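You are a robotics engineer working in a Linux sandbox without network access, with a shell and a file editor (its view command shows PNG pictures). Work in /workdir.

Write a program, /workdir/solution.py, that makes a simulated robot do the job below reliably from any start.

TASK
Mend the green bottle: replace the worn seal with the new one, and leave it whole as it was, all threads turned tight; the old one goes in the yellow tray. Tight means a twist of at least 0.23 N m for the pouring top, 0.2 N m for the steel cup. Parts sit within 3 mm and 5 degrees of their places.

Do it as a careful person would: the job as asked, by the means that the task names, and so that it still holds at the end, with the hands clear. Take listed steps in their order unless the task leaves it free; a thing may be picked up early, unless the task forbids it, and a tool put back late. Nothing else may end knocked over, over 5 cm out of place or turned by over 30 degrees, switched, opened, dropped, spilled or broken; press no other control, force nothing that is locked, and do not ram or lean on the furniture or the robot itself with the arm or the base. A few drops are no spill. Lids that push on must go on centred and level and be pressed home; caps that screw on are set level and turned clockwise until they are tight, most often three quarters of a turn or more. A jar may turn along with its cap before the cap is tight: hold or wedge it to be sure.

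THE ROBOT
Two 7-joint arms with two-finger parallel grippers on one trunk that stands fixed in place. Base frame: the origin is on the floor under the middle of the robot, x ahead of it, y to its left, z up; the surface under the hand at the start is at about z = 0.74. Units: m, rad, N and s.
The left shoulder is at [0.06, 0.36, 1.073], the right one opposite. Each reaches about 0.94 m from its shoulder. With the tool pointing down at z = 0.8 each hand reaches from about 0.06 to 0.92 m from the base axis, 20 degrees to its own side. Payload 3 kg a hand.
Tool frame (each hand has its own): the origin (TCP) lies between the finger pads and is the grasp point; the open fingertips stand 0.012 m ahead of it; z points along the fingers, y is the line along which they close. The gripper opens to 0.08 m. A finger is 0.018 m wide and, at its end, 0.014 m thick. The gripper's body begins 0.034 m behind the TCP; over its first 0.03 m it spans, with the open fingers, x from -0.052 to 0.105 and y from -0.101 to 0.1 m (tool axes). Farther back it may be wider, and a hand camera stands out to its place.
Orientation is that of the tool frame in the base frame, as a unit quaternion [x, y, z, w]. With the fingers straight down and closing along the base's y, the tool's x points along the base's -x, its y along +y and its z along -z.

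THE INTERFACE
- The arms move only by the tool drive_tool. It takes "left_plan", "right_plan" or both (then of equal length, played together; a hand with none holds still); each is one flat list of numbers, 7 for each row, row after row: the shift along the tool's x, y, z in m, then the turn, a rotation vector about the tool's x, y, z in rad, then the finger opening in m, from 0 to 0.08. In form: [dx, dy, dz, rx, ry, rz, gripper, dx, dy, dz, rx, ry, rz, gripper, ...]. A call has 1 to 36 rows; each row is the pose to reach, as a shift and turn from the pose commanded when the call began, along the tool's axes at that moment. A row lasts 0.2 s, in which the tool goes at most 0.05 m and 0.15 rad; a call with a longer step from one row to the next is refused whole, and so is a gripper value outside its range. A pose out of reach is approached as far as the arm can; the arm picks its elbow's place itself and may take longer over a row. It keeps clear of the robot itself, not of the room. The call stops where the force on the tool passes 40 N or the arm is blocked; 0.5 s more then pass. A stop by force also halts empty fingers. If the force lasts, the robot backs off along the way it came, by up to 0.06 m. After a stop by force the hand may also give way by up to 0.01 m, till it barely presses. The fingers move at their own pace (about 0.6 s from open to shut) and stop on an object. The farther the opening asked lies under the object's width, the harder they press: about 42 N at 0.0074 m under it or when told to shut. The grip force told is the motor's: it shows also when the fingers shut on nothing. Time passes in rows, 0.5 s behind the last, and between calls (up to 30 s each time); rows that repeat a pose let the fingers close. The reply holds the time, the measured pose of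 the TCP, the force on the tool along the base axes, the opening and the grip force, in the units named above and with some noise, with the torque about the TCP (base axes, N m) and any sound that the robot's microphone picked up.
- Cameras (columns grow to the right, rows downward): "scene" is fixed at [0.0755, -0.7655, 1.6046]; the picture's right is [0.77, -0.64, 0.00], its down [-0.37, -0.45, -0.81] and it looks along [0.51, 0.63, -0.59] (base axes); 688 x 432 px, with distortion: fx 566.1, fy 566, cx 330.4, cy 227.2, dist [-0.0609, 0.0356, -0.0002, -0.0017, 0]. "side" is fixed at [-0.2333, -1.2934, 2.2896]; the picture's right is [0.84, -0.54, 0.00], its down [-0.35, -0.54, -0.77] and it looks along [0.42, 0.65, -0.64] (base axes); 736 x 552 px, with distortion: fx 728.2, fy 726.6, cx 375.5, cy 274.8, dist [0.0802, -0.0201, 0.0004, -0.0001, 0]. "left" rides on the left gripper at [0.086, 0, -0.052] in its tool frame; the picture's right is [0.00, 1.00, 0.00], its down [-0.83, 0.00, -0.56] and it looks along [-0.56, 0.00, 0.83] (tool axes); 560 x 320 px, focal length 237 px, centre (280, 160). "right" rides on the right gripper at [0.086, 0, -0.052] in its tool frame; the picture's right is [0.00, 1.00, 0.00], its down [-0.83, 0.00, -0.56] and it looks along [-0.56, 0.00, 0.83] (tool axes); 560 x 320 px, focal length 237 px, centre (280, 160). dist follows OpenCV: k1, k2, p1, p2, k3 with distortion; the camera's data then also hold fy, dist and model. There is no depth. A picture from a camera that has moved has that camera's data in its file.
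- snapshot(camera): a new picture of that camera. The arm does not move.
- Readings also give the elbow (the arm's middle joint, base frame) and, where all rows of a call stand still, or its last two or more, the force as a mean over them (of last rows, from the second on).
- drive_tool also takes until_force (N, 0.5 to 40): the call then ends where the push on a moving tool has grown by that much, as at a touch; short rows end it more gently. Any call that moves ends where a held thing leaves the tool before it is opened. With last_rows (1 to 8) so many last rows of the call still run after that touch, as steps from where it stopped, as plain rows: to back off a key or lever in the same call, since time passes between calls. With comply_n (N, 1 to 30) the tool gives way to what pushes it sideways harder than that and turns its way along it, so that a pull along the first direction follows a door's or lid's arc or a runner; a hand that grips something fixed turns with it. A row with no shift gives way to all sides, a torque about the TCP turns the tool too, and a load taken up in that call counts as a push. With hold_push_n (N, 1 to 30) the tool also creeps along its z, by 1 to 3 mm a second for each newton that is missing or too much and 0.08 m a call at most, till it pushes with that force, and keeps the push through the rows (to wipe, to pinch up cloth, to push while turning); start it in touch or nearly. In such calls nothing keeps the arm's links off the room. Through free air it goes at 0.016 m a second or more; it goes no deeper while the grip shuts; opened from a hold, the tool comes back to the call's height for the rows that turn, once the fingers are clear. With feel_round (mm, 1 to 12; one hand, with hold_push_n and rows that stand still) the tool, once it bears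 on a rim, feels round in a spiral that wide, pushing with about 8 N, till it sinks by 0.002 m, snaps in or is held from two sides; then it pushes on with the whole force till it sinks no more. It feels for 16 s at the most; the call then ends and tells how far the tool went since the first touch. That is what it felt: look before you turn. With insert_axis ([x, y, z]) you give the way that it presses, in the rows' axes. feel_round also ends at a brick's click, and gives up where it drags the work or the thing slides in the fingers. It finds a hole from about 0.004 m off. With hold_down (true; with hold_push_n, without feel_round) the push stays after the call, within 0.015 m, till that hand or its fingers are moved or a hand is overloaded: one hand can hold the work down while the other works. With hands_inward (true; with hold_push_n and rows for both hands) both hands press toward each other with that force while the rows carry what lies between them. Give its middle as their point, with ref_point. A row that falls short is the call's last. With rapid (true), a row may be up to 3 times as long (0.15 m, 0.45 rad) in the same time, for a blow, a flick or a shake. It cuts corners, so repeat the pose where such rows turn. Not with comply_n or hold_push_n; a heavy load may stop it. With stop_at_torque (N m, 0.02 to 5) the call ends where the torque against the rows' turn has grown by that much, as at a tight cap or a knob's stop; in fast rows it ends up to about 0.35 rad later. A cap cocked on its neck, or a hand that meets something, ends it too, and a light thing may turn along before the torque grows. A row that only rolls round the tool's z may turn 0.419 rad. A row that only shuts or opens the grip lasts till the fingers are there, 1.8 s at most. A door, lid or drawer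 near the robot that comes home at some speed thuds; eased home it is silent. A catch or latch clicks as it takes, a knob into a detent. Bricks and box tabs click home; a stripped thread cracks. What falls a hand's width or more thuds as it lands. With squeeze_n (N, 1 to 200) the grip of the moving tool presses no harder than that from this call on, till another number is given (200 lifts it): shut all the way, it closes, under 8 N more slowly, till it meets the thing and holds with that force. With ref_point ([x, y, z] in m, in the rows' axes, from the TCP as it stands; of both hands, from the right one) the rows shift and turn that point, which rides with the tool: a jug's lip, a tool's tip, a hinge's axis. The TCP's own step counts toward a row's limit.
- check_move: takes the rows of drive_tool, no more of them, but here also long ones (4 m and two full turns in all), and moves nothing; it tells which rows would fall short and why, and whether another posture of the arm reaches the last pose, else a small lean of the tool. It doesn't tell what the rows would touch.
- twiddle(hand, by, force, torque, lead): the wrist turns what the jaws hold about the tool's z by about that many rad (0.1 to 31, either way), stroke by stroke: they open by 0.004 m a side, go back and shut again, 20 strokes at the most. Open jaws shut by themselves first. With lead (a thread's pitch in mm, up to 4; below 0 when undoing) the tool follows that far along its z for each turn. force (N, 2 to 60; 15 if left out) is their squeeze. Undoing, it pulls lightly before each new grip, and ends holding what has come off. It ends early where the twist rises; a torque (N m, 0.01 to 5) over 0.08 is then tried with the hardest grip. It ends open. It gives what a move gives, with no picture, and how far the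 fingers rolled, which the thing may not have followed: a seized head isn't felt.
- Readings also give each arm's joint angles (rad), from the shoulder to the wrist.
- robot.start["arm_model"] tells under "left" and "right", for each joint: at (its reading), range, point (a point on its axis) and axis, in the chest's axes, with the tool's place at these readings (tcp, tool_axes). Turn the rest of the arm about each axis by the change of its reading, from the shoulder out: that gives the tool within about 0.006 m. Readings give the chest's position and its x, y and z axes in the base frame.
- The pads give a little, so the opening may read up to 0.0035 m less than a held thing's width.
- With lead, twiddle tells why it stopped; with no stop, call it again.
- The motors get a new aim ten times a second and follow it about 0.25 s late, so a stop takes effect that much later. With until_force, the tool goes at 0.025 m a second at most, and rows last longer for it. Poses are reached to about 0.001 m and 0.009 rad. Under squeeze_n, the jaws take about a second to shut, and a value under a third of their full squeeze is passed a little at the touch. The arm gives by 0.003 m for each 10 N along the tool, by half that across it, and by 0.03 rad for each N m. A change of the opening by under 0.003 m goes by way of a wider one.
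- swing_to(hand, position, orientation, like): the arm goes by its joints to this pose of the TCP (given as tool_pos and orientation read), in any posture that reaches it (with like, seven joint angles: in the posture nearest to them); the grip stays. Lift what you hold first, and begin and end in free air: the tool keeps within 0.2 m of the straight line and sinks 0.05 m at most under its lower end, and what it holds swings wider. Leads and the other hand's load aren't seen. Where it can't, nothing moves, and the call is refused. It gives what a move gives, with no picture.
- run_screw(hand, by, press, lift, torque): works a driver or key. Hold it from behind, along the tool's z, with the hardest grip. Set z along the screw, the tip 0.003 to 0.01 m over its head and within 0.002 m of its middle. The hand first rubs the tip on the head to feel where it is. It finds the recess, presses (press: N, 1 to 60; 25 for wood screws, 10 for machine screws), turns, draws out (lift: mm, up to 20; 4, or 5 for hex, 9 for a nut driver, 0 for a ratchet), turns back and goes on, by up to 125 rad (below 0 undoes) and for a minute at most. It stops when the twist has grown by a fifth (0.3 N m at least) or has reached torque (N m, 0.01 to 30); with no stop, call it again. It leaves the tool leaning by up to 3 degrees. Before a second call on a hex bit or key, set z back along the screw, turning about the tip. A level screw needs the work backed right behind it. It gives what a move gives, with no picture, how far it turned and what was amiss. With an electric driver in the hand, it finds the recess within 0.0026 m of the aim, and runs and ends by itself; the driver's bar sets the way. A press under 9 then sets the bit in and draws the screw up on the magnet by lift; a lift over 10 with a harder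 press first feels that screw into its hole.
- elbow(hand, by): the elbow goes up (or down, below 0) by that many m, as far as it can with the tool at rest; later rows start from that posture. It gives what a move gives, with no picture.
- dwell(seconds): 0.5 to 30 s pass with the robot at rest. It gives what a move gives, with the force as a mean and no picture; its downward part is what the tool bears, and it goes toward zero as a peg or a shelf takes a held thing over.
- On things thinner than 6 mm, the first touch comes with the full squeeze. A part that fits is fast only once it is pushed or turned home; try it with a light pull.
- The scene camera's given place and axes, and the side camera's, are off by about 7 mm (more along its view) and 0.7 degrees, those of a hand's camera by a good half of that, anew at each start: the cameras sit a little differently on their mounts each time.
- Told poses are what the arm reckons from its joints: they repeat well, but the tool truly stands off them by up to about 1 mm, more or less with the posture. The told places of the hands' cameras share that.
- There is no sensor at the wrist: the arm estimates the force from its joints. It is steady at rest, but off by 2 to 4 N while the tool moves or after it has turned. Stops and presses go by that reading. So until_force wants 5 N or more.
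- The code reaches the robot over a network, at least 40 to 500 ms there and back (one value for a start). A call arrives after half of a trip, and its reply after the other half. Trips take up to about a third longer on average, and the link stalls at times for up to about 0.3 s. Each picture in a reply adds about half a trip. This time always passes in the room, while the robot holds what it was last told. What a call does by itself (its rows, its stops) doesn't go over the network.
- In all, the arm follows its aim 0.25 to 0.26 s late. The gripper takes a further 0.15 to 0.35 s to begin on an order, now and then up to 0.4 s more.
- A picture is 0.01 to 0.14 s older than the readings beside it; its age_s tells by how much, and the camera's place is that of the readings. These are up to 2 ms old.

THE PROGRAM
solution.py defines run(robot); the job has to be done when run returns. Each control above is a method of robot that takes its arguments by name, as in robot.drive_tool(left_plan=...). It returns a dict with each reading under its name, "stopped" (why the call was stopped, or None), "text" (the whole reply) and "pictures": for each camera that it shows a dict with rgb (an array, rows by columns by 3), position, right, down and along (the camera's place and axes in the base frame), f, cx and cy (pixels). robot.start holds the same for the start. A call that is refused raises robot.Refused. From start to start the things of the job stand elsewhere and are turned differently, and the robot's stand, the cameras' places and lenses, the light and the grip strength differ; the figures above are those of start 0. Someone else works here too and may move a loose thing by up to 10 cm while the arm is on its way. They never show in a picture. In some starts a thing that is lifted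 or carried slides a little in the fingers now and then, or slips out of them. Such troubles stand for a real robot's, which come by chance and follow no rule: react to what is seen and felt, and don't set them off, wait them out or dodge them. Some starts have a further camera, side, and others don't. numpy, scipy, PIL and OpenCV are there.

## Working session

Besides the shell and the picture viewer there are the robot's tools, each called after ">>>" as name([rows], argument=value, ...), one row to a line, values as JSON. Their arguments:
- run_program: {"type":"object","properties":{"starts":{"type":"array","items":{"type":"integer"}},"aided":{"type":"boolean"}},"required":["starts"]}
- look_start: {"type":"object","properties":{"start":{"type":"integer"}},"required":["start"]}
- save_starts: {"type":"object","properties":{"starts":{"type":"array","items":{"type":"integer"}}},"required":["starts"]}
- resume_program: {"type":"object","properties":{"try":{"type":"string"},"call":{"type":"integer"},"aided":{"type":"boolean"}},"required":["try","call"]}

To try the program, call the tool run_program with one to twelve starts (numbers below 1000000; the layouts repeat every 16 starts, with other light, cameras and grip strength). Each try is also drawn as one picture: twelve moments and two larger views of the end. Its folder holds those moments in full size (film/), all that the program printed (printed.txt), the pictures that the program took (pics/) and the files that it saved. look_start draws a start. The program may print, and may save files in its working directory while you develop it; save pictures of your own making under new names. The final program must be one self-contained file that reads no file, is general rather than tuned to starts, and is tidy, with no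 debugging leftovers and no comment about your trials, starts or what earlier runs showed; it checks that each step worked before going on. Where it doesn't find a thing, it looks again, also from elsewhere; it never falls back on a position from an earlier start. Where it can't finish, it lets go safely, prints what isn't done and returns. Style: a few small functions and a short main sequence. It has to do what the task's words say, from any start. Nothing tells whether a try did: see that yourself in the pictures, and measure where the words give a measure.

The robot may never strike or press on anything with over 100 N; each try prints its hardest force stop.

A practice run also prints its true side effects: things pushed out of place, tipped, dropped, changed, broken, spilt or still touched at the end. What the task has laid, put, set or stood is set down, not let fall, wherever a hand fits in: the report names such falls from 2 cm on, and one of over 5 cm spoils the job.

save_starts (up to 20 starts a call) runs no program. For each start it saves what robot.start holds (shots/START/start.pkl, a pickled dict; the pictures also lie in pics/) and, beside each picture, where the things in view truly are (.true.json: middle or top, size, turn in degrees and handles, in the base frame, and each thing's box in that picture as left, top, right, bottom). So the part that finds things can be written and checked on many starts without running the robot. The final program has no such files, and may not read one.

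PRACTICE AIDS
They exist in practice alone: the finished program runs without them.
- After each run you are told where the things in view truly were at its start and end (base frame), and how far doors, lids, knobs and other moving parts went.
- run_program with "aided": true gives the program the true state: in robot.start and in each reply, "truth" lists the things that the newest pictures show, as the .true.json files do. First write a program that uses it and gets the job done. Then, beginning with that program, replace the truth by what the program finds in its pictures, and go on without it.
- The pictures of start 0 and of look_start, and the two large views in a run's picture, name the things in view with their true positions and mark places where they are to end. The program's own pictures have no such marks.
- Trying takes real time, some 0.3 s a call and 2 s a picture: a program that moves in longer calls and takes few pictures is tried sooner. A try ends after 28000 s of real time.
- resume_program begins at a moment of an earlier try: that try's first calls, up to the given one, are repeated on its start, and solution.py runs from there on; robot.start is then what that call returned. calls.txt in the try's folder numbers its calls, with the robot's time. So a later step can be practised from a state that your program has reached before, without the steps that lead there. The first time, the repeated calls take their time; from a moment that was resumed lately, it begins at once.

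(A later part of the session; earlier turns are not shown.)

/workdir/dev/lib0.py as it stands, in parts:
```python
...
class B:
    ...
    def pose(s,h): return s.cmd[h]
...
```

```bash
cd /workdir && cat > dev/lg.sh <<'E'
#!/bin/sh
# condensed log
grep -v "hardest press" $1/printed.txt | sed -e "s/the commanded pose.*']/']/; s/the commanded pose.*\"\]/]/; s/stopped in row/row/; s/the force on the tool changed by as much as was asked/FORCE/; s/the torque grew by the amount asked/TORQUE/; s/  */ /g" | cut -c1-190
E
chmod +x dev/lg.sh; for k in 0 2 4 5 11 15; do echo "== $k"; grep -n "Trying\|STEP\|bears" runs/014_start$k/printed.txt | cut -c1-130; grep -m1 -B6 -A2 "hardest" runs/014_start$k/printed.txt | cut -c1-230; done
```

```text
== 0
1:   0.0 STEP survey [] cpu 1
5:  32.0 STEP lay_aside ['new seal'] cpu 8
12:Trying again: the new seal lies 0.085 m from where it was.
24:  90.4 STEP lay_aside ['steel cup'] cpu 11
45: 185.4 STEP lay_aside ['pouring top'] cpu 13
61: 257.3 STEP discard ['worn seal'] cpu 14
71: 289.1 STEP put_on ['new seal'] cpu 15
80:Trying again: the left hand was stopped: stopped in row 11 (left hand): the held thing left the tool; the commanded pose is now
89:Trying again: the new seal has to be laid ready first.
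106: 414.0 STEP put_on ['pouring top'] cpu 22
134:The pouring top bears a twist of 0.41 N m.
136: 531.5 STEP put_on ['steel cup'] cpu 24
164:The steel cup bears a twist of 0.59 N m.
167: 652.8 STEP stand_clear [] cpu 26
== 2
1:   0.0 STEP survey [] cpu 1
5:  31.3 STEP lay_aside ['new seal'] cpu 8
16:  71.6 STEP lay_aside ['steel cup'] cpu 10
37: 165.6 STEP lay_aside ['pouring top'] cpu 11
53: 232.9 STEP discard ['worn seal'] cpu 13
64: 263.9 STEP put_on ['new seal'] cpu 14
75: 299.6 STEP put_on ['pouring top'] cpu 15
105:The pouring top bears a twist of 0.39 N m.
107: 416.5 STEP put_on ['steel cup'] cpu 18
146:The steel cup bears a twist of 0.29 N m.
149: 573.2 STEP stand_clear [] cpu 20
== 4
1:   0.0 STEP survey [] cpu 1
5:  29.2 STEP lay_aside ['new seal'] cpu 9
17:  67.3 STEP lay_aside ['steel cup'] cpu 11
38: 156.3 STEP lay_aside ['pouring top'] cpu 13
54: 223.3 STEP discard ['worn seal'] cpu 14
64: 256.1 STEP put_on ['new seal'] cpu 15
75: 293.7 STEP put_on ['pouring top'] cpu 17
101:The pouring top bears a twist of 0.39 N m.
103: 397.9 STEP put_on ['steel cup'] cpu 19
130:The steel cup bears a twist of 0.33 N m.
133: 505.9 STEP stand_clear [] cpu 20
== 5
1:   0.0 STEP survey [] cpu 1
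5:  35.1 STEP lay_aside ['new seal'] cpu 6
16:  74.1 STEP lay_aside ['steel cup'] cpu 8
37: 175.8 STEP lay_aside ['pouring top'] cpu 10
53: 251.2 STEP discard ['worn seal'] cpu 11
64: 288.9 STEP put_on ['new seal'] cpu 13
75: 329.8 STEP put_on ['pouring top'] cpu 14
96:The pouring top bears a twist of 0.53 N m.
98: 435.5 STEP put_on ['steel cup'] cpu 16
120:The steel cup bears a twist of 0.54 N m.
123: 543.4 STEP stand_clear [] cpu 18
== 11
1:   0.0 STEP survey [] cpu 1
5:  29.3 STEP lay_aside ['new seal'] cpu 9
12:Trying again: the fingers didn't get round the new seal.
29:Trying again: the fingers didn't get round the new seal.
46:Trying again: the fingers didn't get round the new seal.
63:Trying again: the fingers didn't get round the new seal.
80:Trying again: the fingers didn't get round the new seal.
97:Trying again: the fingers didn't get round the new seal.
129: 205.8 STEP lay_aside ['steel cup'] cpu 19
199: 295.4 STEP lay_aside ['pouring top'] cpu 21
254: 363.6 STEP discard ['worn seal'] cpu 22
281: 393.9 STEP put_on ['new seal'] cpu 23
305: 425.0       >> left ['the left tool went since the first touch: [-0.0007, 0.0001, -0.0197]', 'hardest press of base, trunk or
311: 430.2 STEP put_on ['pouring top'] cpu 25
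384:The pouring top bears a twist of 0.38 N m.
390: 523.8 STEP put_on ['steel cup'] cpu 27
476:The steel cup bears a twist of 0.31 N m.
483: 630.7 STEP stand_clear [] cpu 29
  29.3 STEP lay_aside ['new seal'] cpu 9
  38.6     best_grip left new seal [0.78 0.  ] cost 1.02 lean,yaw [10.0, -2.0]
  38.6     best_grip right new seal [0.78 0.  ] cost 3.27 lean,yaw [-38.0, 137.0]
  45.7     measure new seal [ 0.7794 -0.0026  0.7401] like 0.79 err [-0.6 -0.6  0.1] tilt 0.5/0
  48.1     measure new seal [ 0.779  -0.0024  0.74  ] like 0.84 err [-1.  -0.4 -0. ] tilt 0.3/0
  51.4       ** moved steel cup [0.644, -0.071, 0.881] -> [0.649, -0.074, 0.881] tilt 2
  51.4       >> left ['the left forearm leant on something, up to 37 N', 'hardest press of base, trunk or arm so far: 37 N'] F [ 0.3 -0.4 -0.9] p [ 0.7847 -0.0047  0.769 ]
Trying again: the fingers didn't get round the new seal.
  52.6       >> left ['the left forearm leant on something, up to 38 N', 'hardest press of base, trunk or arm so far: 38 N'] F [ 0.7 -0.5 -0.9] p [ 0.7837 -0.0045  0.7688]
== 15
1:   0.0 STEP survey [] cpu 1
5:  30.9 STEP lay_aside ['new seal'] cpu 7
17:  68.3 STEP lay_aside ['steel cup'] cpu 9
40: 165.8 STEP lay_aside ['pouring top'] cpu 13
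56: 236.1 STEP discard ['worn seal'] cpu 15
67: 280.7 STEP put_on ['new seal'] cpu 16
82: 348.4 STEP put_on ['pouring top'] cpu 18
110:The pouring top bears a twist of 0.41 N m.
112: 463.4 STEP put_on ['steel cup'] cpu 20
133:The steel cup bears a twist of 0.52 N m.
136: 562.9 STEP stand_clear [] cpu 22
```

```bash
cd /workdir && dev/lg.sh runs/014_start0
```

```text
 0.0 STEP survey [] cpu 1
 32.0 spot bottle [0.6 0.135] score 0.69 err [1. 2. 0.5] tilt 0.0/0
 32.0 spot new seal [ 0.695 -0.12 ] score 0.73 err [ 0. 1. -5.] tilt 0.0/12
 32.0 find_tray [0.7207 0.285 ] true [0.724, 0.284, 0.744]
 32.0 STEP lay_aside ['new seal'] cpu 8
 40.9 best_grip left new seal [ 0.695 -0.12 ] cost 0.69 lean,yaw [10.0, -72.0]
 40.9 best_grip right new seal [ 0.695 -0.12 ] cost 0.23 lean,yaw [0.0, 56.0]
 47.1 measure new seal [ 0.6932 -0.1222 0.7457] like 0.88 err [-1.8 -1.2 0.7] tilt 11.8/12
 48.8 ** moved new seal [0.695, -0.121, 0.75] -> [0.722, -0.173, 0.745] tilt 1
 49.9 ** moved new seal [0.722, -0.173, 0.745] -> [0.737, -0.195, 0.745] tilt 0
 49.9 measure new seal [ 0.7364 -0.1959 0.7405] like 0.97 err [-0.6 -0.9 0.5] tilt 0.8/0
Trying again: the new seal lies 0.085 m from where it was.
 60.4 best_grip left new seal [ 0.7364 -0.1959] cost 2.42 lean,yaw [-38.0, -209.0]
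 60.4 best_grip right new seal [ 0.7364 -0.1959] cost 0.45 lean,yaw [0.0, 49.0]
 66.7 measure new seal [ 0.7362 -0.1952 0.7393] like 0.91 err [-0.8 -0.2 -0.7] tilt 1.6/0
 69.4 measure new seal [ 0.7364 -0.1952 0.7403] like 0.93 err [-0.6 -0.2 0.3] tilt 0.9/0
 74.3 grip right new seal True w 0.0515 f 22.7
 75.5 ++ in hand new seal [-0.2 -0.2 13. ] tilt 0 at [ 0.7357 -0.195 0.793 ]
 75.5 best_grip right new seal [0.44 0.3 ] cost 0.16 lean,yaw [0.0, 110.0]
 81.7 see_load new seal hang 13.3 tilt 0.4 err [-0.1 -0.8 0. ] tilt 0.4/0
 86.3 >> right ["row 8 (right hand): FORCE; ] F [ 1.1 -0.7 -0.3] p [0.44 0.2997 0.7533]
 86.3 lower new seal off [ 0.1 -0.6 0. ] F [ 1.1 -0.7 -0.3] true [0.44 0.3 0.74] tilt 0 to bottle [-159. 167.]
 90.4 measure new seal [0.4401 0.2993 0.74 ] like 0.97 err [ 0.1 -0.7 -0. ] tilt 0.9/0
 90.4 STEP lay_aside ['steel cup'] cpu 11
 92.4 choose_azimuth 81 (bearing 43)
 105.7 measure bottle [0.5982 0.1361 0.74 ] like 0.74 err [-0.8 3.1 0.5] tilt 0.0/0
 109.1 measure bottle [0.6016 0.1345 0.74 ] like 0.64 err [2.6 1.5 0.5] tilt 0.0/0
 113.1 grip right bottle True w 0.0590 f 42.3
 113.1 slide_bottle [0.6016 0.1345]
 119.0 measure steel cup [0.6021 0.1337 0.8563] like 0.39 err [0.1 0.7 0.8] tilt 0.0/0
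 128.6 screw False wound 610 Tz 0.24 0.22 F [0.3 2.1 0.8] true z 0.8565 yaw 25.0 tilt 0 bottle z 0.7405 yaw -85.0
 135.7 screw False wound 500 Tz 0.00 0.35 F [-0.6 0.3 4.2] true z 0.8575 yaw 135.0 tilt 1 bottle z 0.7405 yaw -85.0
 142.7 screw False wound 390 Tz 0.09 0.33 F [0.3 2.7 2.8] true z 0.8585 yaw -115.0 tilt 0 bottle z 0.7405 yaw -85.0
 149.7 screw False wound 280 Tz 0.07 0.27 F [-1.2 0.5 0.4] true z 0.8585 yaw -5.0 tilt 0 bottle z 0.7405 yaw -85.0
 156.3 screw False wound 169 Tz 0.08 0.41 F [-0.7 0.8 -0.3] true z 0.8595 yaw 105.0 tilt 0 bottle z 0.7405 yaw -85.0
 162.9 screw False wound 59 Tz 0.09 0.48 F [0.2 1.1 1.2] true z 0.8605 yaw -145.0 tilt 0 bottle z 0.7405 yaw -85.0
 169.4 screw False wound -52 Tz -0.08 0.52 F [-1.6 0.9 1.4] true z 0.8615 yaw -34.0 tilt 0 bottle z 0.7405 yaw -86.0
 172.8 ** moved steel cup [0.603, 0.133, 0.887] -> [0.603, 0.133, 0.927] tilt 0
 172.8 best_grip left steel cup [0.44 0.41] cost 0.19 lean,yaw [-0.0, -43.0]
 176.1 ++ in hand steel cup [-1.7 -0.3 33.9] tilt 0 at [0.44 0.4092 0.8024]
 177.3 see_load steel cup hang 34.1 tilt 0.7 err [-0.3 0.2 -0.4] tilt 0.7/0
 181.5 >> left ["row 8 (left hand): FORCE; ] F [-3.1 -0.4 2. ] p [0.439 0.4103 0.7744]
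 181.5 lower steel cup off [-0.6 -0. 0.3] F [-3.1 -0.4 2. ] true [0.44 0.41 0.7405] tilt 0 to bottle [-161. 278.]
 185.4 measure steel cup [0.4394 0.4103 0.7403] like 0.96 err [-0.6 0.3 0.8] tilt 0.0/0
 185.4 STEP lay_aside ['pouring top'] cpu 13
 192.0 measure pouring top [0.6013 0.1328 0.8653] like 0.84 err [0.3 0.8 0.3] tilt 0.0/0
 202.0 screw False wound 610 Tz 0.05 0.38 F [-0.9 -1.4 -0.5] true z 0.8660 yaw 25.0 tilt 0 bottle z 0.7405 yaw -86.0
 208.3 screw False wound 499 Tz -0.02 0.50 F [-4.4 2.8 -0.6] true z 0.8670 yaw 134.0 tilt 0 bottle z 0.7405 yaw -86.0
 215.2 screw False wound 389 Tz -0.11 0.20 F [-2.9 0.5 -1.1] true z 0.8680 yaw -116.0 tilt 0 bottle z 0.7405 yaw -86.0
 221.7 screw False wound 279 Tz 0.06 0.18 F [-2.1 -0.4 -1.2] true z 0.8690 yaw -6.0 tilt 0 bottle z 0.7405 yaw -86.0
 228.3 screw False wound 169 Tz 0.06 0.19 F [-2.9 1.7 -0.8] true z 0.8700 yaw 104.0 tilt 0 bottle z 0.7405 yaw -86.0
 235.1 screw False wound 59 Tz -0.03 0.16 F [-2.3 1.6 -1.1] true z 0.8710 yaw -145.0 tilt 0 bottle z 0.7405 yaw -86.0
 241.8 screw False wound -51 Tz -0.14 0.47 F [-2.2 1.3 -2. ] true z 0.8710 yaw -35.0 tilt 0 bottle z 0.7405 yaw -86.0
 245.2 ** moved pouring top [0.602, 0.132, 0.886] -> [0.602, 0.132, 0.926] tilt 1
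 245.2 best_grip left pouring top [0.55 0.31] cost 0.32 lean,yaw [0.0, -71.0]
 248.1 ++ in hand pouring top [-0.4 -0.5 19.1] tilt 1 at [0.5493 0.3106 0.7901]
 249.2 see_load pouring top hang 19.3 tilt 0.3 err [ 0.3 -0.6 -0.3] tilt 0.3/1
 253.6 >> left ["row 8 (left hand): FORCE; ] F [0. 0.4 1.2] p [0.5498 0.3114 0.7594]
 253.6 lower pouring top off [-0.2 0.5 0.1] F [0. 0.4 1.2] true [0.55 0.311 0.74 ] tilt 1 to bottle [-51. 179.]
 257.3 measure pouring top [0.5519 0.3117 0.7399] like 0.98 err [ 0.9 -0.3 -0.1] tilt 0.7/0
 257.3 STEP discard ['worn seal'] cpu 14
 262.6 measure neck [0.6017 0.133 0.855 ] like 1.00 err [ 0.7 1. -0.5] tilt 0.0/0
 272.6 ** moved worn seal [0.602, 0.132, 0.86] -> [0.601, 0.132, 0.9] tilt 0
 272.6 best_grip left worn seal [0.7207 0.285 ] cost 0.75 lean,yaw [0.0, -41.0]
 275.6 ++ in hand worn seal [-0.8 -0.7 12.9] tilt 0 at [0.7198 0.285 0.9609]
 276.8 find_tray [0.7233 0.2862] true [0.724, 0.284, 0.744]
 276.8 best_grip left worn seal [0.7233 0.2862] cost 0.76 lean,yaw [0.0, -41.0]
 280.4 see_load worn seal hang 12.9 tilt 0.2 err [-0.2 0.6 0.9] tilt 0.2/0
 284.7 lower worn seal off [0.8 0. 0.5] F [-1.1 0.2 5.7] true [0.725 0.286 0.744] tilt 0 to bottle [124. 154.]
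 289.1 measure worn seal [0.7245 0.2863 0.7439] like 0.88 err [ 0.5 0.3 -0.1] tilt 0.8/0
 289.1 STEP put_on ['new seal'] cpu 15
 295.2 measure neck [0.6022 0.132 0.855 ] like 1.00 err [ 1.2 -0. -0.5] tilt 0.0/0
 295.2 best_grip left new seal [0.4401 0.2993] cost 0.46 lean,yaw [0.0, -44.0]
 301.4 measure new seal [0.4405 0.2997 0.7393] like 0.81 err [ 0.5 -0.3 -0.7] tilt 2.4/0
 303.9 measure new seal [0.4398 0.3002 0.7404] like 0.88 err [-0.2 0.2 0.4] tilt 0.4/0
 309.0 grip left new seal True w 0.0510 f 25.2
 310.3 ++ in hand new seal [ 0. -0.1 14.1] tilt 0 at [0.4401 0.3001 0.7941]
 313.0 ++ in hand new seal [-11.6 52.1 218.6] tilt 180 at [0.5377 0.1973 0.9591]
 313.0 >> left ['heard: thud', 'row 11 (left hand): the held thing left the tool; '] F [ 0. -3.3 -1.1] p [0.5377 0.1973 0.9591]
Trying again: the left hand was stopped: row 11 (left hand): the held thing left the tool; the commanded pose is now the measured one.
 330.6 spot new seal [0.59 0.2 ] score 0.71 err [1. 1. 0.] tilt 0.0/180
 330.6 find_tray [0.7209 0.2851] true [0.725, 0.284, 0.744]
 338.4 measure neck [0.6011 0.132 0.855 ] like 1.00 err [ 1.1 -0. -0.5] tilt 0.0/0
 338.4 best_grip left new seal [0.59 0.2 ] cost 2.00 lean,yaw [24.0, -112.0]
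 344.2 measure new seal [0.5894 0.1995 0.74 ] like 0.78 err [ 0.4 0.5 -0. ] tilt 0.4/180
 347.0 measure new seal [0.5896 0.199 0.7399] like 0.70 err [ 0.6 -0. -0.1] tilt 0.2/180
 351.8 grip left new seal True w 0.0512 f 24.8
 353.0 ++ in hand new seal [ 6.3 -0.2 14.3] tilt 180 at [0.5952 0.213 0.7926]
Trying again: the new seal has to be laid ready first.
 357.1 best_grip left new seal [0.44 0.3 ] cost 0.61 lean,yaw [24.0, 61.0]
 362.6 ++ in hand new seal [ 8.1 0.4 17.4] tilt 180 at [0.4455 0.297 0.9592]
 365.7 see_load new seal hang 18.7 tilt 0.6 err [-0. 0.6 -0.2] tilt 0.6/179
 370.1 >> left ["row 8 (left hand): FORCE; ] F [-0.9 0.6 0.8] p [0.4404 0.3001 0.7584]
 370.1 lower new seal off [ 0.3 -0.2 -0.3] F [-0.9 0.6 0.8] true [0.44 0.3 0.74] tilt 180 to bottle [-160. 168.]
 373.9 measure new seal [0.4402 0.2998 0.7396] like 0.89 err [ 0.2 -0.2 -0.4] tilt 0.1/180
 383.6 measure neck [0.6012 0.1321 0.855 ] like 1.00 err [ 1.2 0.1 -0.5] tilt 0.0/0
 383.6 best_grip left new seal [0.4402 0.2998] cost 0.47 lean,yaw [0.0, -44.0]
 389.4 measure new seal [0.4407 0.2997 0.7392] like 0.81 err [ 0.7 -0.3 -0.8] tilt 2.2/180
 392.0 measure new seal [0.4403 0.3001 0.7405] like 0.87 err [0.3 0.1 0.5] tilt 0.6/180
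 397.0 grip left new seal True w 0.0515 f 22.8
 398.2 ++ in hand new seal [ 0.5 -0.2 13.9] tilt 180 at [0.4406 0.2997 0.7939]
 402.8 see_load new seal hang 13.6 tilt 0.7 err [0.1 1.2 0.9] tilt 0.7/179
 408.8 >> left ["row 17 (left hand): FORCE; ] F [-0.1 1.4 0.8] p [0.6012 0.1314 0.8696]
 408.8 lower new seal off [-0.1 -0.1 1. ] F [-0.1 1.4 0.8] true [0.601 0.131 0.855] tilt 180 to bottle [ 1. -1.]
 414.0 measure neck [0.601 0.131 0.855] like 1.00 err [ 1. -0. -0.5] tilt 0.0/0
 414.0 STEP put_on ['pouring top'] cpu 22
 417.7 measure neck [0.6008 0.1311 0.855 ] like 1.00 err [ 0.8 0.1 -0.5] tilt 0.0/0
 417.7 best_grip left pouring top [0.5519 0.3117] cost 0.34 lean,yaw [0.0, 4.0]
 424.7 measure pouring top [0.5518 0.3116 0.7397] like 0.85 err [ 0.8 -0.4 -0.3] tilt 0.2/0
 427.4 measure pouring top [0.5516 0.3115 0.7402] like 0.94 err [ 0.6 -0.5 0.2] tilt 0.1/0
 432.5 grip left pouring top True w 0.0510 f 24.3
 433.8 ++ in hand pouring top [ 0.2 0.1 19.2] tilt 0 at [0.5512 0.3119 0.7982]
 438.2 see_load pouring top hang 19.2 tilt 0.6 err [-0.3 -0.2 0.4] tilt 0.6/0
 442.6 >> left ["row 9 (left hand): FORCE; ] F [-1.1 1. 0.6] p [0.6009 0.1316 0.8907]
 442.6 lower pouring top off [-0.4 0.2 0.5] F [-1.1 1. 0.6] true [0.601 0.132 0.871] tilt 0 to bottle [1. 1.]
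 446.2 screw False wound 110 Tz -0.35 0.19 F [1. 1.5 1.6] true z 0.8700 yaw 139.0 tilt 0 bottle z 0.7405 yaw -87.0
 452.6 screw False wound 219 Tz 0.04 0.41 F [-0.4 2.4 1.2] true z 0.8690 yaw 28.0 tilt 0 bottle z 0.7405 yaw -87.0
 459.2 screw False wound 330 Tz -0.24 0.39 F [-3.5 0. 3.9] true z 0.8690 yaw -82.0 tilt 1 bottle z 0.7405 yaw -87.0
 466.3 screw False wound 440 Tz -0.12 0.51 F [-2.9 3.8 5. ] true z 0.8680 yaw 168.0 tilt 1 bottle z 0.7405 yaw -88.0
 472.9 screw False wound 550 Tz -0.17 0.55 F [1.8 1. 4. ] true z 0.8670 yaw 58.0 tilt 0 bottle z 0.7405 yaw -88.0
 479.4 screw False wound 660 Tz -0.19 0.26 F [3. 1.7 0.9] true z 0.8660 yaw -53.0 tilt 0 bottle z 0.7405 yaw -88.0
 488.1 >> left ['row 14 (left hand): TORQUE; '] F [1.1 2.7 3. ] p [0.6008 0.1312 0.8847]
 488.1 screw True wound 750 Tz -0.31 0.67 F [1.1 2.7 3. ] true z 0.8650 yaw -124.0 tilt 0 bottle z 0.7405 yaw -88.0
 493.7 screw False wound 767 Tz 0.26 -0.26 F [2.8 5.5 2.5] true z 0.8650 yaw -126.0 tilt 1 bottle z 0.7405 yaw -90.0
 498.2 test_twist 0.45 at 22
 502.3 screw False wound 783 Tz 0.05 -0.17 F [2.5 1.2 2.1] true z 0.8650 yaw -126.0 tilt 0 bottle z 0.7405 yaw -90.0
 505.9 test_twist 0.29 at 22
 509.9 >> left ['row 2 (left hand): TORQUE; '] F [-0.1 1.7 -0.6] p [0.6012 0.1322 0.8843]
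 509.9 screw True wound 785 Tz -0.36 0.60 F [-0.1 1.7 -0.6] true z 0.8650 yaw -126.0 tilt 0 bottle z 0.7405 yaw -89.0
 515.1 screw False wound 802 Tz 0.26 -0.08 F [ 3.2 2.2 -0.4] true z 0.8650 yaw -128.0 tilt 0 bottle z 0.7405 yaw -91.0
 518.7 test_twist 0.41 at 25
 522.6 screw False wound 817 Tz 0.40 -0.07 F [5.9 5.3 1. ] true z 0.8650 yaw -128.0 tilt 1 bottle z 0.7405 yaw -91.0
 527.1 test_twist 0.47 at 25
The pouring top bears a twist of 0.41 N m.
 531.5 measure pouring top [0.6016 0.1321 0.8657] like 0.98 err [0.6 0.1 0.7] tilt 0.0/0
 531.5 STEP put_on ['steel cup'] cpu 24
 535.4 measure pouring top [0.6012 0.1319 0.8651] like 0.98 err [ 0.2 -0.1 0.1] tilt 0.0/0
 535.4 best_grip left steel cup [0.4394 0.4103] cost 0.08 lean,yaw [0.0, -42.0]
 541.5 measure steel cup [0.4393 0.4106 0.7403] like 0.98 err [-0.7 0.6 0.8] tilt 0.1/0
 544.0 measure steel cup [0.4396 0.4099 0.7401] like 0.97 err [-0.4 -0.1 0.6] tilt 0.1/0
 549.1 grip left steel cup True w 0.0588 f 25.3
 550.3 ++ in hand steel cup [-0.6 0.1 33.5] tilt 0 at [0.4397 0.4104 0.814 ]
 555.5 see_load steel cup hang 33.7 tilt 0.9 err [0.3 0.7 0.6] tilt 0.9/1
 563.4 >> left ["row 23 (left hand): FORCE; ] F [ 0.8 -0.5 0. ] p [0.6012 0.132 0.8956]
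 563.4 lower steel cup off [-0.3 0.8 0.9] F [ 0.8 -0.5 0. ] true [0.601 0.132 0.8615] tilt 0 to bottle [0. 0.]
 567.0 screw False wound 110 Tz -0.31 0.31 F [1. 0.9 1.2] true z 0.8605 yaw -146.0 tilt 0 bottle z 0.7405 yaw -90.0
 573.7 screw False wound 220 Tz -0.11 0.30 F [ 2.5 -1. 4.5] true z 0.8595 yaw 104.0 tilt 0 bottle z 0.7405 yaw -90.0
 580.1 screw False wound 330 Tz -0.09 0.50 F [1.6 2.2 3.7] true z 0.8585 yaw -6.0 tilt 0 bottle z 0.7405 yaw -90.0
 586.7 screw False wound 441 Tz -0.25 0.32 F [2. 1.9 2.9] true z 0.8575 yaw -117.0 tilt 0 bottle z 0.7405 yaw -90.0
 593.3 screw False wound 551 Tz -0.15 0.34 F [0.6 1.5 3.5] true z 0.8565 yaw 133.0 tilt 0 bottle z 0.7405 yaw -90.0
 599.8 screw False wound 662 Tz -0.04 0.34 F [ 1.8 -0.5 0.7] true z 0.8555 yaw 23.0 tilt 0 bottle z 0.7405 yaw -90.0
 607.7 >> left ['row 12 (left hand): TORQUE; '] F [1. 0.8 2.8] p [0.6009 0.1314 0.8903]
 607.7 screw True wound 735 Tz -0.26 0.65 F [1. 0.8 2.8] true z 0.8555 yaw -36.0 tilt 1 bottle z 0.7405 yaw -90.0
 613.3 screw False wound 751 Tz 0.45 0.00 F [1.5 3.6 3.1] true z 0.8555 yaw -40.0 tilt 0 bottle z 0.7405 yaw -92.0
 617.4 test_twist 0.48 at 22
 622.0 screw False wound 768 Tz 0.24 -0.07 F [2.2 3.1 3.2] true z 0.8555 yaw -40.0 tilt 0 bottle z 0.7405 yaw -92.0
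 625.9 test_twist 0.21 at 22
 630.0 >> left ['row 3 (left hand): TORQUE; '] F [ 0.9 -0.7 0.2] p [0.6016 0.1323 0.89 ]
 630.0 screw True wound 773 Tz -0.04 0.29 F [ 0.9 -0.7 0.2] true z 0.8555 yaw -37.0 tilt 0 bottle z 0.7405 yaw -92.0
 636.4 screw False wound 790 Tz 0.64 -0.39 F [0.5 0.5 2.9] true z 0.8555 yaw -41.0 tilt 0 bottle z 0.7405 yaw -93.0
 640.2 test_twist 0.61 at 25
 644.4 screw False wound 806 Tz 0.60 -0.34 F [2.3 0.2 3.8] true z 0.8555 yaw -41.0 tilt 0 bottle z 0.7405 yaw -93.0
 647.9 test_twist 0.59 at 25
The steel cup bears a twist of 0.59 N m.
 652.8 measure steel cup [0.6018 0.1331 0.8557] like 0.36 err [0.8 1.1 0.2] tilt 0.0/0
The bottle is mended.
 652.8 STEP stand_clear [] cpu 26
 657.2 slide_bottle [0.6016 0.1345]
```

```bash
cd /workdir && ls && ls src dev runs && cat build.sh && cat src/a_sight.py
```

```text
build.sh
dev
pics
runs
shots
solution.py
src
start0
dev:
aid.py
ba.py
ba_cup.pkl
ba_cup.py
ba_geo.py
ba_geo2.py
ba_pad.py
ba_pad2.py
cal.py
data.py
e1.py
e10.py
e2.py
e3.py
e4.py
e5.py
e6.py
e7.py
e8.py
e9.py
full.py
hooks.py
kin.py
lg.sh
lib0.py
mont.py
mount.pkl
off.py
t1.py
t_b.py
t_m2.py
t_m3.py
t_m4.py
t_meas.py
t_pad.py
t_plan.py
t_survey.py
v1.py
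vis.py

runs:
002_start0
003_start6
004_start0
005_start0
006_start0
007_start0
008_start0
009_start0
010_start5
011_start1
011_start4
012_start0
012_start14
012_start15
012_start2
012_start6
012_start9
013_start16
013_start17
013_start18
013_start19
013_start20
013_start21
013_start23
013_start24
013_start26
013_start27
013_start28
013_start29
014_start0
014_start11
014_start15
014_start2
014_start4
014_start5

src:
a_sight.py
b_arms.py
c_job.py
#!/bin/sh
cd /workdir && cat src/a_sight.py src/b_arms.py src/c_job.py > dev/full.py
if [ "$1" = dev ]; then cat dev/full.py dev/hooks.py $2 > solution.py; else cp dev/full.py solution.py; fi
python -m pyflakes dev/full.py 2>/dev/null; python -c "import ast;ast.parse(open('/workdir/solution.py').read())"; wc -l dev/full.py
"""Replace the worn seal of the green vacuum bottle.

The right hand holds the bottle from the side while the left one works on it from above. Things are
found with the hand cameras, by laying the edges of their known shapes over the pictures.
A pose is (x, y, z, slope x, slope y): the middle of a thing's underside and the lean of its axis.
"""
import math
from collections import namedtuple

import cv2
import numpy as np
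from scipy.ndimage import binary_erosion
from scipy.spatial.distance import cdist
from scipy.spatial.transform import Rotation

UP = np.array([0.0, 0.0, 1.0])
TABLE = 0.74
RANDOM = np.random.default_rng(0)

# ---------------------------------------------------------------- the things

# A tint weighs the step in log red, green and blue across an edge, from its right side to its left.
PLAIN, PALE, DARK = (0, 0, 0), (-2.5, 0, 2.5), (-0.7, -0.7, -0.7)
GREEN, RED = (-3, 3, 0), (1.5, -1.5, 0)

# grip: TCP over the underside; seat: underside over the table when in place; tight: twist, N m.
# An edge is (radius, from height, to height, from, to, tint). It runs round the axis in quarter
# turns: 0 faces the camera, 1 and -1 lie on the outline, 2 is the far side.
Shape = namedtuple("Shape", "name radius height grip seat tight edges")


def ring_edges(tint):
    return ((0.0262, 0.01, 0.01, 1, 3, tint), (0.0262, 0, 0, -0.9, 0.9, tint),
            (0.021, 0.01, 0.01, 0.9, -0.9, tint), (0.021, 0, 0, 2.6, 1.4, tint),
            (0.0262, 0.01, 0.01, -1, 1, PLAIN), (0.021, 0.01, 0.01, 1, 3, PLAIN))


NEW_SEAL = Shape("new seal", 0.026, 0.01, 0.014, 0.115, 0, ring_edges(PALE))
WORN_SEAL = Shape("worn seal", 0.026, 0.01, 0.014, 0.115, 0, ring_edges(DARK))
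TOP = Shape("pouring top", 0.026, 0.03, 0.019, 0.125, 0.23, (
    (0.023, 0.027, 0.027, 1.3, 2.7, DARK), (0.026, 0, 0, -0.9, 0.9, DARK),
    (0.026, 0.002, 0.022, 1, 1, DARK), (0.026, 0.022, 0.002, -1, -1, DARK),
    (0.0092, 0.027, 0.027, -1, 1, RED), (0.0092, 0.03, 0.03, 1, 3, RED), (0.0092, 0.03, 0.03, -1, 1, PLAIN),
    (0.026, 0.024, 0.024, -1, 1, PLAIN), (0.023, 0.027, 0.027, -1, 1, PLAIN)))
CUP = Shape("steel cup", 0.03, 0.051, 0.034, 0.115, 0.2, (
    (0.0271, 0.051, 0.051, 1.2, 2.8, PALE), (0.03, 0.0477, 0.0477, -1, 1, PALE),
    (0.0271, 0.051, 0.051, -1, 1, PLAIN), (0.03, 0, 0, -0.9, 0.9, PLAIN),
    (0.03, 0.004, 0.044, 1, 1, PLAIN), (0.03, 0.044, 0.004, -1, -1, PLAIN)))
NECK = Shape("neck", 0.02, 0.022, 0, 0.115, 0, (
    (0.0158, 0.022, 0.022, -1, 1, DARK), (0.0158, 0.022, 0.022, 1, 3, DARK),
    (0.02, 0.0205, 0.0205, -1, 1, PLAIN)))
BOTTLE = Shape("bottle", 0.03, 0.166, 0.06, 0, 0, (
    (0.028, 0.01, 0.105, 1, 1, GREEN), (0.028, 0.105, 0.01, -1, -1, GREEN),
    (0.03, 0.108, 0.108, 0.9, -0.9, GREEN), (0.028, 0.008, 0.008, -0.9, 0.9, GREEN)))
TRAY_SIZE, TRAY_RIM, TRAY_FLOOR = (0.1, 0.12), 0.022, 0.004

# The ends of a finger pad's edges, from the middle of its face; the first four have it on their left.
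PAD_EDGES = np.array([
    [(9, 8.5, 9.6), (9, 0, 9.6)], [(9, 9.4, -4), (9, 9.4, 8.5)], [(-9, 0.33, 0), (-9, 0.33, -5)],
    [(-7, 8.65, -5.3), (7, 8.65, -5.3)], [(9, 1, -5.3), (9, 8, -5.3)], [(9, 14.5, -4), (9, 14.5, 8)],
    [(-9, 1, -5.3), (-9, 8, -5.3)]]) / 1000


def at(point, z):
    return np.array([point[0], point[1], z], float)


def upright(point, z):
    return np.array([point[0], point[1], z, 0, 0], float)


def apart(a, b):
    return math.hypot(a[0] - b[0], a[1] - b[1])


def tilt(pose):
    return math.degrees(math.atan(math.hypot(*pose[3:])))


def heading(angle):
    return np.array([math.cos(angle), math.sin(angle), 0.0])


def unit(vectors):
    return vectors / (np.linalg.norm(vectors, axis=-1, keepdims=True) + 1e-9)


def grid(*ticks):
    return np.stack(np.meshgrid(*ticks, indexing="ij"), axis=-1)


# ---------------------------------------------------------------- seeing

class View:
    """A picture with the place and axes (right, down, along) of its camera."""

    def __init__(self, picture, eye, axes):
        self.eye, self.axes, self.focal = eye, axes, picture["f"]
        self.centre = np.float32([picture["cx"], picture["cy"]]) - 0.5
        rgb = cv2.GaussianBlur(picture["rgb"].astype(np.float32), (0, 0), 0.8) + 6
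        self.logs = np.log(rgb)
        self.shade = rgb / cv2.GaussianBlur(rgb.mean(axis=2), (0, 0), 15)[..., None]

    def project(self, points):
        local = ((points - self.eye) @ self.axes.T).astype(np.float32)
        scale = self.focal / np.maximum(local[..., 2:], 0.005)
        return local[..., :2] * scale + self.centre, scale

    def sample(self, image, pixels):
        rows = pixels.reshape(len(pixels), -1, 2)
        values = cv2.remap(image, rows, None, cv2.INTER_LINEAR, borderValue=(math.nan,) * 3)
        return values.reshape(pixels.shape[:-1] + image.shape[2:])

    def hues(self, points):
        """Log red over green and green over blue at these points, less those of the table's wood."""
        hues = self.logs[..., :2] - self.logs[..., 1:]
        woody = np.all((hues > (0.08, 0.2)) & (hues < (0.7, 1.0)), axis=2)
        wood = np.median(hues[woody], axis=0) if woody.any() else np.float32(math.nan)
        return self.sample(hues - wood, self.project(points)[0])

    def _steps(self, image, curves, reach):
        pixels, scale = self.project(curves)
        along = np.gradient(pixels, axis=-2)
        across = unit(along)[..., ::-1] * np.float32([1, -1]) * np.maximum(reach * scale, 1)
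        steps = self.sample(image, pixels + across) - self.sample(image, pixels - across)
        weight = np.linalg.norm(along, axis=-1) ** 0.5
        return np.nan_to_num(steps), weight / (weight.sum(axis=(1, 2), keepdims=True) + 1e-9)

    def likeness(self, curves, tints, reach):
        """For each set of curves: how well the colours on their two sides fit the tints, up to 1."""
        tinted = tints.any(axis=1)
        steps, share = self._steps(self.logs, curves[:, tinted], reach)
        match = np.einsum("ncpk,ck->ncp", steps, tints[tinted].astype(np.float32))
        return (np.clip(match, -1, 1) * share).sum(axis=(1, 2))

    def sharpness(self, curves, reach=0):
        """For each set of curves: how much of them lies on edges of the picture, up to 1."""
        steps, share = self._steps(self.shade, curves, reach)
        return (np.tanh(np.linalg.norm(steps, axis=-1) / 0.4) * share).sum(axis=(1, 2))

    def fit(self, draw, guess, spread, tints=None):
        """Cross-entropy search, coarse to fine, for the numbers that draw() turns into the best curves."""
        cover = spread.T @ spread
        for count, blur in [(5000, 1), (1500, 0.7), (800, 0.5), (500, 0.35)] + [(300, 0)] * 7:
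            trials = RANDOM.multivariate_normal(guess, cover, count)
            curves = draw(trials)
            if blur and tints is not None:
                score = self.sharpness(curves, 0.002 * blur) + self.likeness(curves, tints, 0.002 * blur)
            else:
                score = self.sharpness(curves, 0.001 * blur)
            best = trials[np.argsort(score)[-30:]]
            guess, cover = best.mean(axis=0), 1.2 * np.cov(best.T) + 0.2 * cover
        return guess


def draw_shape(shape, poses, eye, count=15):
    """The shape's edges at each pose, as seen from the eye: points by pose, edge and place along it."""
    radius, low, high, first, last = np.array([edge[:5] for edge in shape.edges]).T
    axis = unit(np.column_stack([poses[:, 3:], np.ones(len(poses))]))
    sideways = np.cross(axis, eye - poses[:, :3])
    frames = np.stack([np.cross(unit(sideways), axis), unit(sideways), axis], axis=1)
    beyond = np.arcsin(np.minimum(radius / (np.linalg.norm(sideways, axis=1)[:, None] + 1e-9), 1))
    angle = np.linspace(first, last, count, axis=1) * math.pi / 2
    angle = (angle - beyond[..., None] * np.sin(angle)).astype(np.float32)
    local = np.stack([radius[:, None] * np.cos(angle), radius[:, None] * np.sin(angle),
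                      np.broadcast_to(np.linspace(low, high, count, axis=1), angle.shape)], axis=-1)
    return local @ frames[:, None] + poses[:, None, None, :3]


def tints_of(shape):
    return np.array([edge[5] for edge in shape.edges])


def spot(shape, views, xs, ys, z, taken=()):
    """The upright pose on this grid, away from taken places, that looks most like the shape; its score."""
    poses = grid(xs, ys, [z], [0], [0]).reshape(len(xs), len(ys), 5)
    maps = []
    for view in views:
        scores = [view.likeness(draw_shape(shape, row, view.eye, 7), tints_of(shape), 0.0025) for row in poses]
        maps.append(cv2.GaussianBlur(cv2.dilate(np.array(scores), np.ones((3, 3))), (3, 3), 0.5))
    scores = np.sort(maps, axis=0)[-2:].mean(axis=0)
    for place in taken:
        scores[np.linalg.norm(poses[..., :2] - place[:2], axis=-1) < 0.04] = -1
    return poses.reshape(-1, 5)[scores.argmax()], scores.max()


def measure(shape, view, guess, spread):
    """The pose near the guess that fits the view best, and how like the shape it looks there."""
    pose = view.fit(lambda poses: draw_shape(shape, poses, view.eye), guess, np.diag(spread), tints_of(shape))
    return pose, view.likeness(draw_shape(shape, pose[None], view.eye), tints_of(shape), 0.0015)[0]


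def calibrate(picture, eye, axes, opening):
    """How far a hand camera sits off its told mount (x, y, z, roll), from where it sees the finger pads."""
    pad = np.linspace(PAD_EDGES[:, 0], PAD_EDGES[:, 1], 9, axis=1) + (0, opening / 2, 0)
    pads = np.concatenate([pad, pad[:, ::-1] * (1, -1, 1)])

    def draw(errors):
        rolls = Rotation.from_rotvec(errors[:, 3:] * axes[2]).as_matrix()
        return (pads - eye - errors[:, None, None, :3]) @ rolls[:, None] + eye

    tints = np.array(([DARK] * 4 + [PLAIN] * 3) * 2)
    return View(picture, eye, axes).fit(draw, np.zeros(4), np.diag([0.005, 0.004, 0.005, 0.005]), tints)


def find_tray(views):
    """The corners of the tray's rim: the yellow patch that is most nearly an oblong of its size."""
    cells = grid(np.arange(0.3, 1.0, 0.002), np.arange(-0.7, 0.7, 0.002), [TABLE + TRAY_RIM])[:, :, 0]
    best, corners = 0.3, None
    for view in views:
        hues = view.hues(cells)
        yellow = (hues[..., 1] - hues[..., 0] > 0.3) & (hues[..., 0] > -0.4) & (hues[..., 1] > 0.1)
        yellow = cv2.morphologyEx(yellow.astype(np.uint8), cv2.MORPH_OPEN, np.ones((3, 3)))
        for patch in cv2.findContours(yellow, cv2.RETR_EXTERNAL, cv2.CHAIN_APPROX_SIMPLE)[0]:
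            box = cv2.minAreaRect(patch)
            misfit = np.abs(np.sort(box[1]) * 0.002 / TRAY_SIZE - 1).sum()
            misfit += 2 * (1 - cv2.contourArea(patch) / max(np.prod(box[1]), 1))
            if misfit < best:
                best, corners = misfit, cells[0, 0] + np.pad(cv2.boxPoints(box)[:, ::-1] * 0.002, ((0, 0), (0, 1)))
    return corners


def map_table(views):
    """Places with bare wood all round them, and points on whatever else stands on the table.

    What no two views show as wood is taken to be solid, rising from its near edge like a heap or an easel.
    """
    cells = grid(np.arange(0.3, 1.05, 0.01), np.arange(-0.7, 0.7, 0.01), TABLE + np.arange(0.005, 0.25, 0.015))
    strangeness = np.array([np.linalg.norm(view.hues(cells), axis=-1) for view in views])
    bare = (strangeness < 0.2).sum(axis=0) >= 2
    solid = ~bare & ((strangeness >= 0.2).sum(axis=0) >= 2)
    for layer in range(1, solid.shape[2]):
        solid[..., layer] &= solid[..., layer - 1] & np.pad(solid[:-1, :, layer - 1], ((1, 0), (0, 0)))
    return cells[:, :, 0][binary_erosion(bare[..., 0], iterations=6)], cells[solid & ~binary_erosion(solid)]
```

```bash
cd /workdir && cat src/b_arms.py
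```

```text
# ---------------------------------------------------------------- the arms

OPEN, TRAVEL_HEIGHT, LOOKOUT_HEIGHT = 0.08, TABLE + 0.22, TABLE + 0.34
CAMERA_EYE = np.array([0.0863, 0, -0.0522])
CAMERA_AXES = np.array([[0, 1, 0], [-0.8271, 0, -0.5621], [-0.5621, 0, 0.8271]])

# Balls (x, y, z, radius) that fill a finger, from the middle of its pad, and the rest of the hand.
FINGER = np.array([(0, 8, 4, 8), (0, 9, -8, 10), (0, 12, -22, 13)]) / 1000
BODY = np.array([(0, y, -67, 33) for y in range(-70, 71, 35)] + [(0, y, -52, 19) for y in range(-84, 85, 28)]
                + [(-34, 0, -68, 22), (55, 0, -75, 15), (86, 0, -56, 24), (0, 0, -130, 62), (0, 0, -200, 55)]) / 1000


class Mishap(Exception):
    """A step went wrong; it can be tried again."""


def aim_at(point, yaw=0.0, lean=0.0):
    """An aim is (x, y, z, lean, roll, yaw); its angles are 0 with the fingers down, closing along y."""
    return np.array([*point[:3], lean, 0, yaw], float)


def turn_of(aim):
    return Rotation.from_euler("yxz", [math.pi - aim[3], aim[4], aim[5]])


def shifted(aim, shift):
    return aim + np.pad(shift, (0, 3))


def backed(aim, distance):
    return shifted(aim, turn_of(aim).apply([0, 0, -distance]))


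def raised(aim):
    return shifted(aim, max(TRAVEL_HEIGHT - aim[2], 0) * UP)


def balls(points, radius):
    points = np.reshape(points, (-1, 3))
    return np.column_stack([points, np.full(len(points), radius)])


def gap_between(these, those):
    return (cdist(these[:, :3], those[:, :3]) - these[:, 3:] - those[:, 3]).min()


class Hand:
    """One arm with its gripper and camera. Both hands share the robot's latest readings."""

    def __init__(self, robot, readings, name, side):
        self.robot, self.readings, self.name, self.side = robot, readings, name, side
        self.shoulder = np.array([0.06, 0.36 * side, 1.073])
        self.eye, self.axes = CAMERA_EYE, CAMERA_AXES
        self.opening, self.load, self.yaw = OPEN, None, 0.0

    def call(self, control, **arguments):
        """Use one of the robot's controls; returns why it was stopped, if it was."""
        try:
            self.readings.update(getattr(self.robot, control)(**arguments))
        except self.robot.Refused as refusal:
            raise Mishap(f"{control} was refused: {refusal}") from refusal
        return self.readings["stopped"]

    def read(self, key):
        return np.array(self.readings[f"{self.name}_{key}"])

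    def aim(self):
        """Where the hand is; its yaw is counted on from the last one, through half turns too."""
        pitch, roll, yaw = Rotation.from_quat(self.read("orientation")).as_euler("yxz")
        self.yaw += math.remainder(yaw - self.yaw, math.tau)
        return np.array([*self.read("tool_pos"), math.remainder(math.pi - pitch, math.tau), roll, self.yaw])

    def go(self, *aims, step=0.045, turn=0.13, **options):
        """Move straight from aim to aim; tells whether a stop that was asked for ended the move."""
        rows = [self.aim()]
        for aim in aims:
            change = aim - rows[-1]
            count = math.ceil(max(np.linalg.norm(change[:3]) / step, np.linalg.norm(change[3:]) / turn, 1))
            rows.extend(np.linspace(rows[-1], aim, count + 1)[1:])
        for first in range(1, len(rows), 24):
            here = self.aim()
            into_tool = turn_of(here).inv()
            plan = [float(number) for row in rows[first:first + 24] for number in (
                *into_tool.apply(row[:3] - here[:3]), *(into_tool * turn_of(row)).as_rotvec(), self.opening)]
            stopped = self.call("drive_tool", **{f"{self.name}_plan": plan}, **options)
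            if stopped and options.keys() & {"until_force", "stop_at_torque", "feel_round"}:
                return True
            if stopped:
                raise Mishap(f"the {self.name} hand was stopped: {stopped}")
        return False

    def travel(self, aim):
        """Go up, over the things on the table, and down to the aim."""
        self.go(raised(self.aim()), raised(aim), aim)

    def park(self):
        self.travel(aim_at((0.42, 0.5 * self.side, LOOKOUT_HEIGHT)))

    def swing(self, aim, posture):
        stopped = self.call("swing_to", hand=self.name, position=aim[:3].tolist(),
                            orientation=turn_of(aim).as_quat().tolist(), like=list(posture))
        self.yaw = aim[5]
        if stopped:
            raise Mishap(f"the {self.name} arm was stopped: {stopped}")

    def open(self, opening=OPEN):
        self.opening, self.load = opening, None
        self.go(self.aim(), squeeze_n=200)

    def grip(self, shape, squeeze):
        """Shut the fingers; tells whether they met something as wide as the shape."""
        self.opening = 0.0
        self.go(self.aim(), squeeze_n=squeeze)
        return self.holds(shape)

    def holds(self, shape):
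        return -0.005 < self.read("grip_width") - 2 * shape.radius < 0.003

    def shoot(self):
        self.call("dwell", seconds=0.5)
        self.call("snapshot", camera=self.name)
        return self.readings["pictures"][self.name], self.aim()

    def view(self, picture, aim):
        return View(picture, aim[:3] + turn_of(aim).apply(self.eye), turn_of(aim).apply(self.axes))

    def look(self):
        return self.view(*self.shoot())

    def look_round(self, aside):
        """Views of the table from a row of places over it; they also serve to calibrate the camera."""
        self.open()
        shots = []
        for x, lean in ((0.38, 0.0), (0.5, -0.15), (0.66, -0.3)):
            self.travel(aim_at((x, aside * self.side, LOOKOUT_HEIGHT), lean=lean))
            shots.append(self.shoot())
        self.park()
        error = np.median([calibrate(picture, CAMERA_EYE, CAMERA_AXES, OPEN) for picture, _ in shots], axis=0)
        self.eye = CAMERA_EYE + error[:3]
        self.axes = Rotation.from_rotvec(error[3] * CAMERA_AXES[2]).apply(CAMERA_AXES)
        return [self.view(*shot) for shot in shots]

    def see_load(self):
        """The pose of the part in the fingers, which may have slid or swung between them."""
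        view, here = self.look(), self.aim()
        x, y = heading(here[5])[:2], heading(here[5] + math.pi / 2)[:2]
        spread = np.array([[*0.002 * x, 0, 0, 0], [*0.0004 * y, 0, 0, 0], [0, 0, 0.005, 0, 0],
                           [0, 0, 0, *0.1 * x], [0, 0, 0, *0.02 * y]])
        guess = upright(here, here[2] - self.load.grip - 0.002)
        return view.fit(lambda poses: draw_shape(self.load, poses, view.eye), guess, spread)

    def bearing(self, point):
        return math.atan2(point[1] - self.shoulder[1], point[0] - self.shoulder[0])

    def wrist(self, aim):
        along = turn_of(aim).apply(UP)
        flange = aim[:3] - 0.207 * along
        return flange + 0.088 * unit(np.cross(np.cross(along, self.shoulder - flange), along))

    def reaches(self, aim):
        return 0.22 < np.linalg.norm(self.wrist(aim) - self.shoulder) < 0.712

    def bulk(self, aim, opening):
        """Balls that fill the fingers, the hand and the forearm at this aim."""
        finger = FINGER + (0, opening / 2, 0, 0)
        hand = np.vstack([finger, finger * (1, -1, 1, 1), BODY])
        hand[:, :3] = turn_of(aim).apply(hand[:, :3]) + aim[:3]
        wrist = self.wrist(aim)
        return np.vstack([hand, balls(wrist + np.outer(np.arange(0, 0.25, 0.05), unit(self.shoulder - wrist)), 0.06)])

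    def clearance(self, aims, opening, obstacles):
        """The least gap to the obstacles at these aims; none where out of reach or too near the table."""
        if not all(self.reaches(aim) for aim in aims):
            return 0
        bulks = np.array([self.bulk(aim, opening) for aim in aims])
        body = bulks[:, 2 * len(FINGER):]
        return gap_between(np.vstack(bulks), obstacles) if (body[..., 2] - body[..., 3]).min() > TABLE + 0.004 else 0
```

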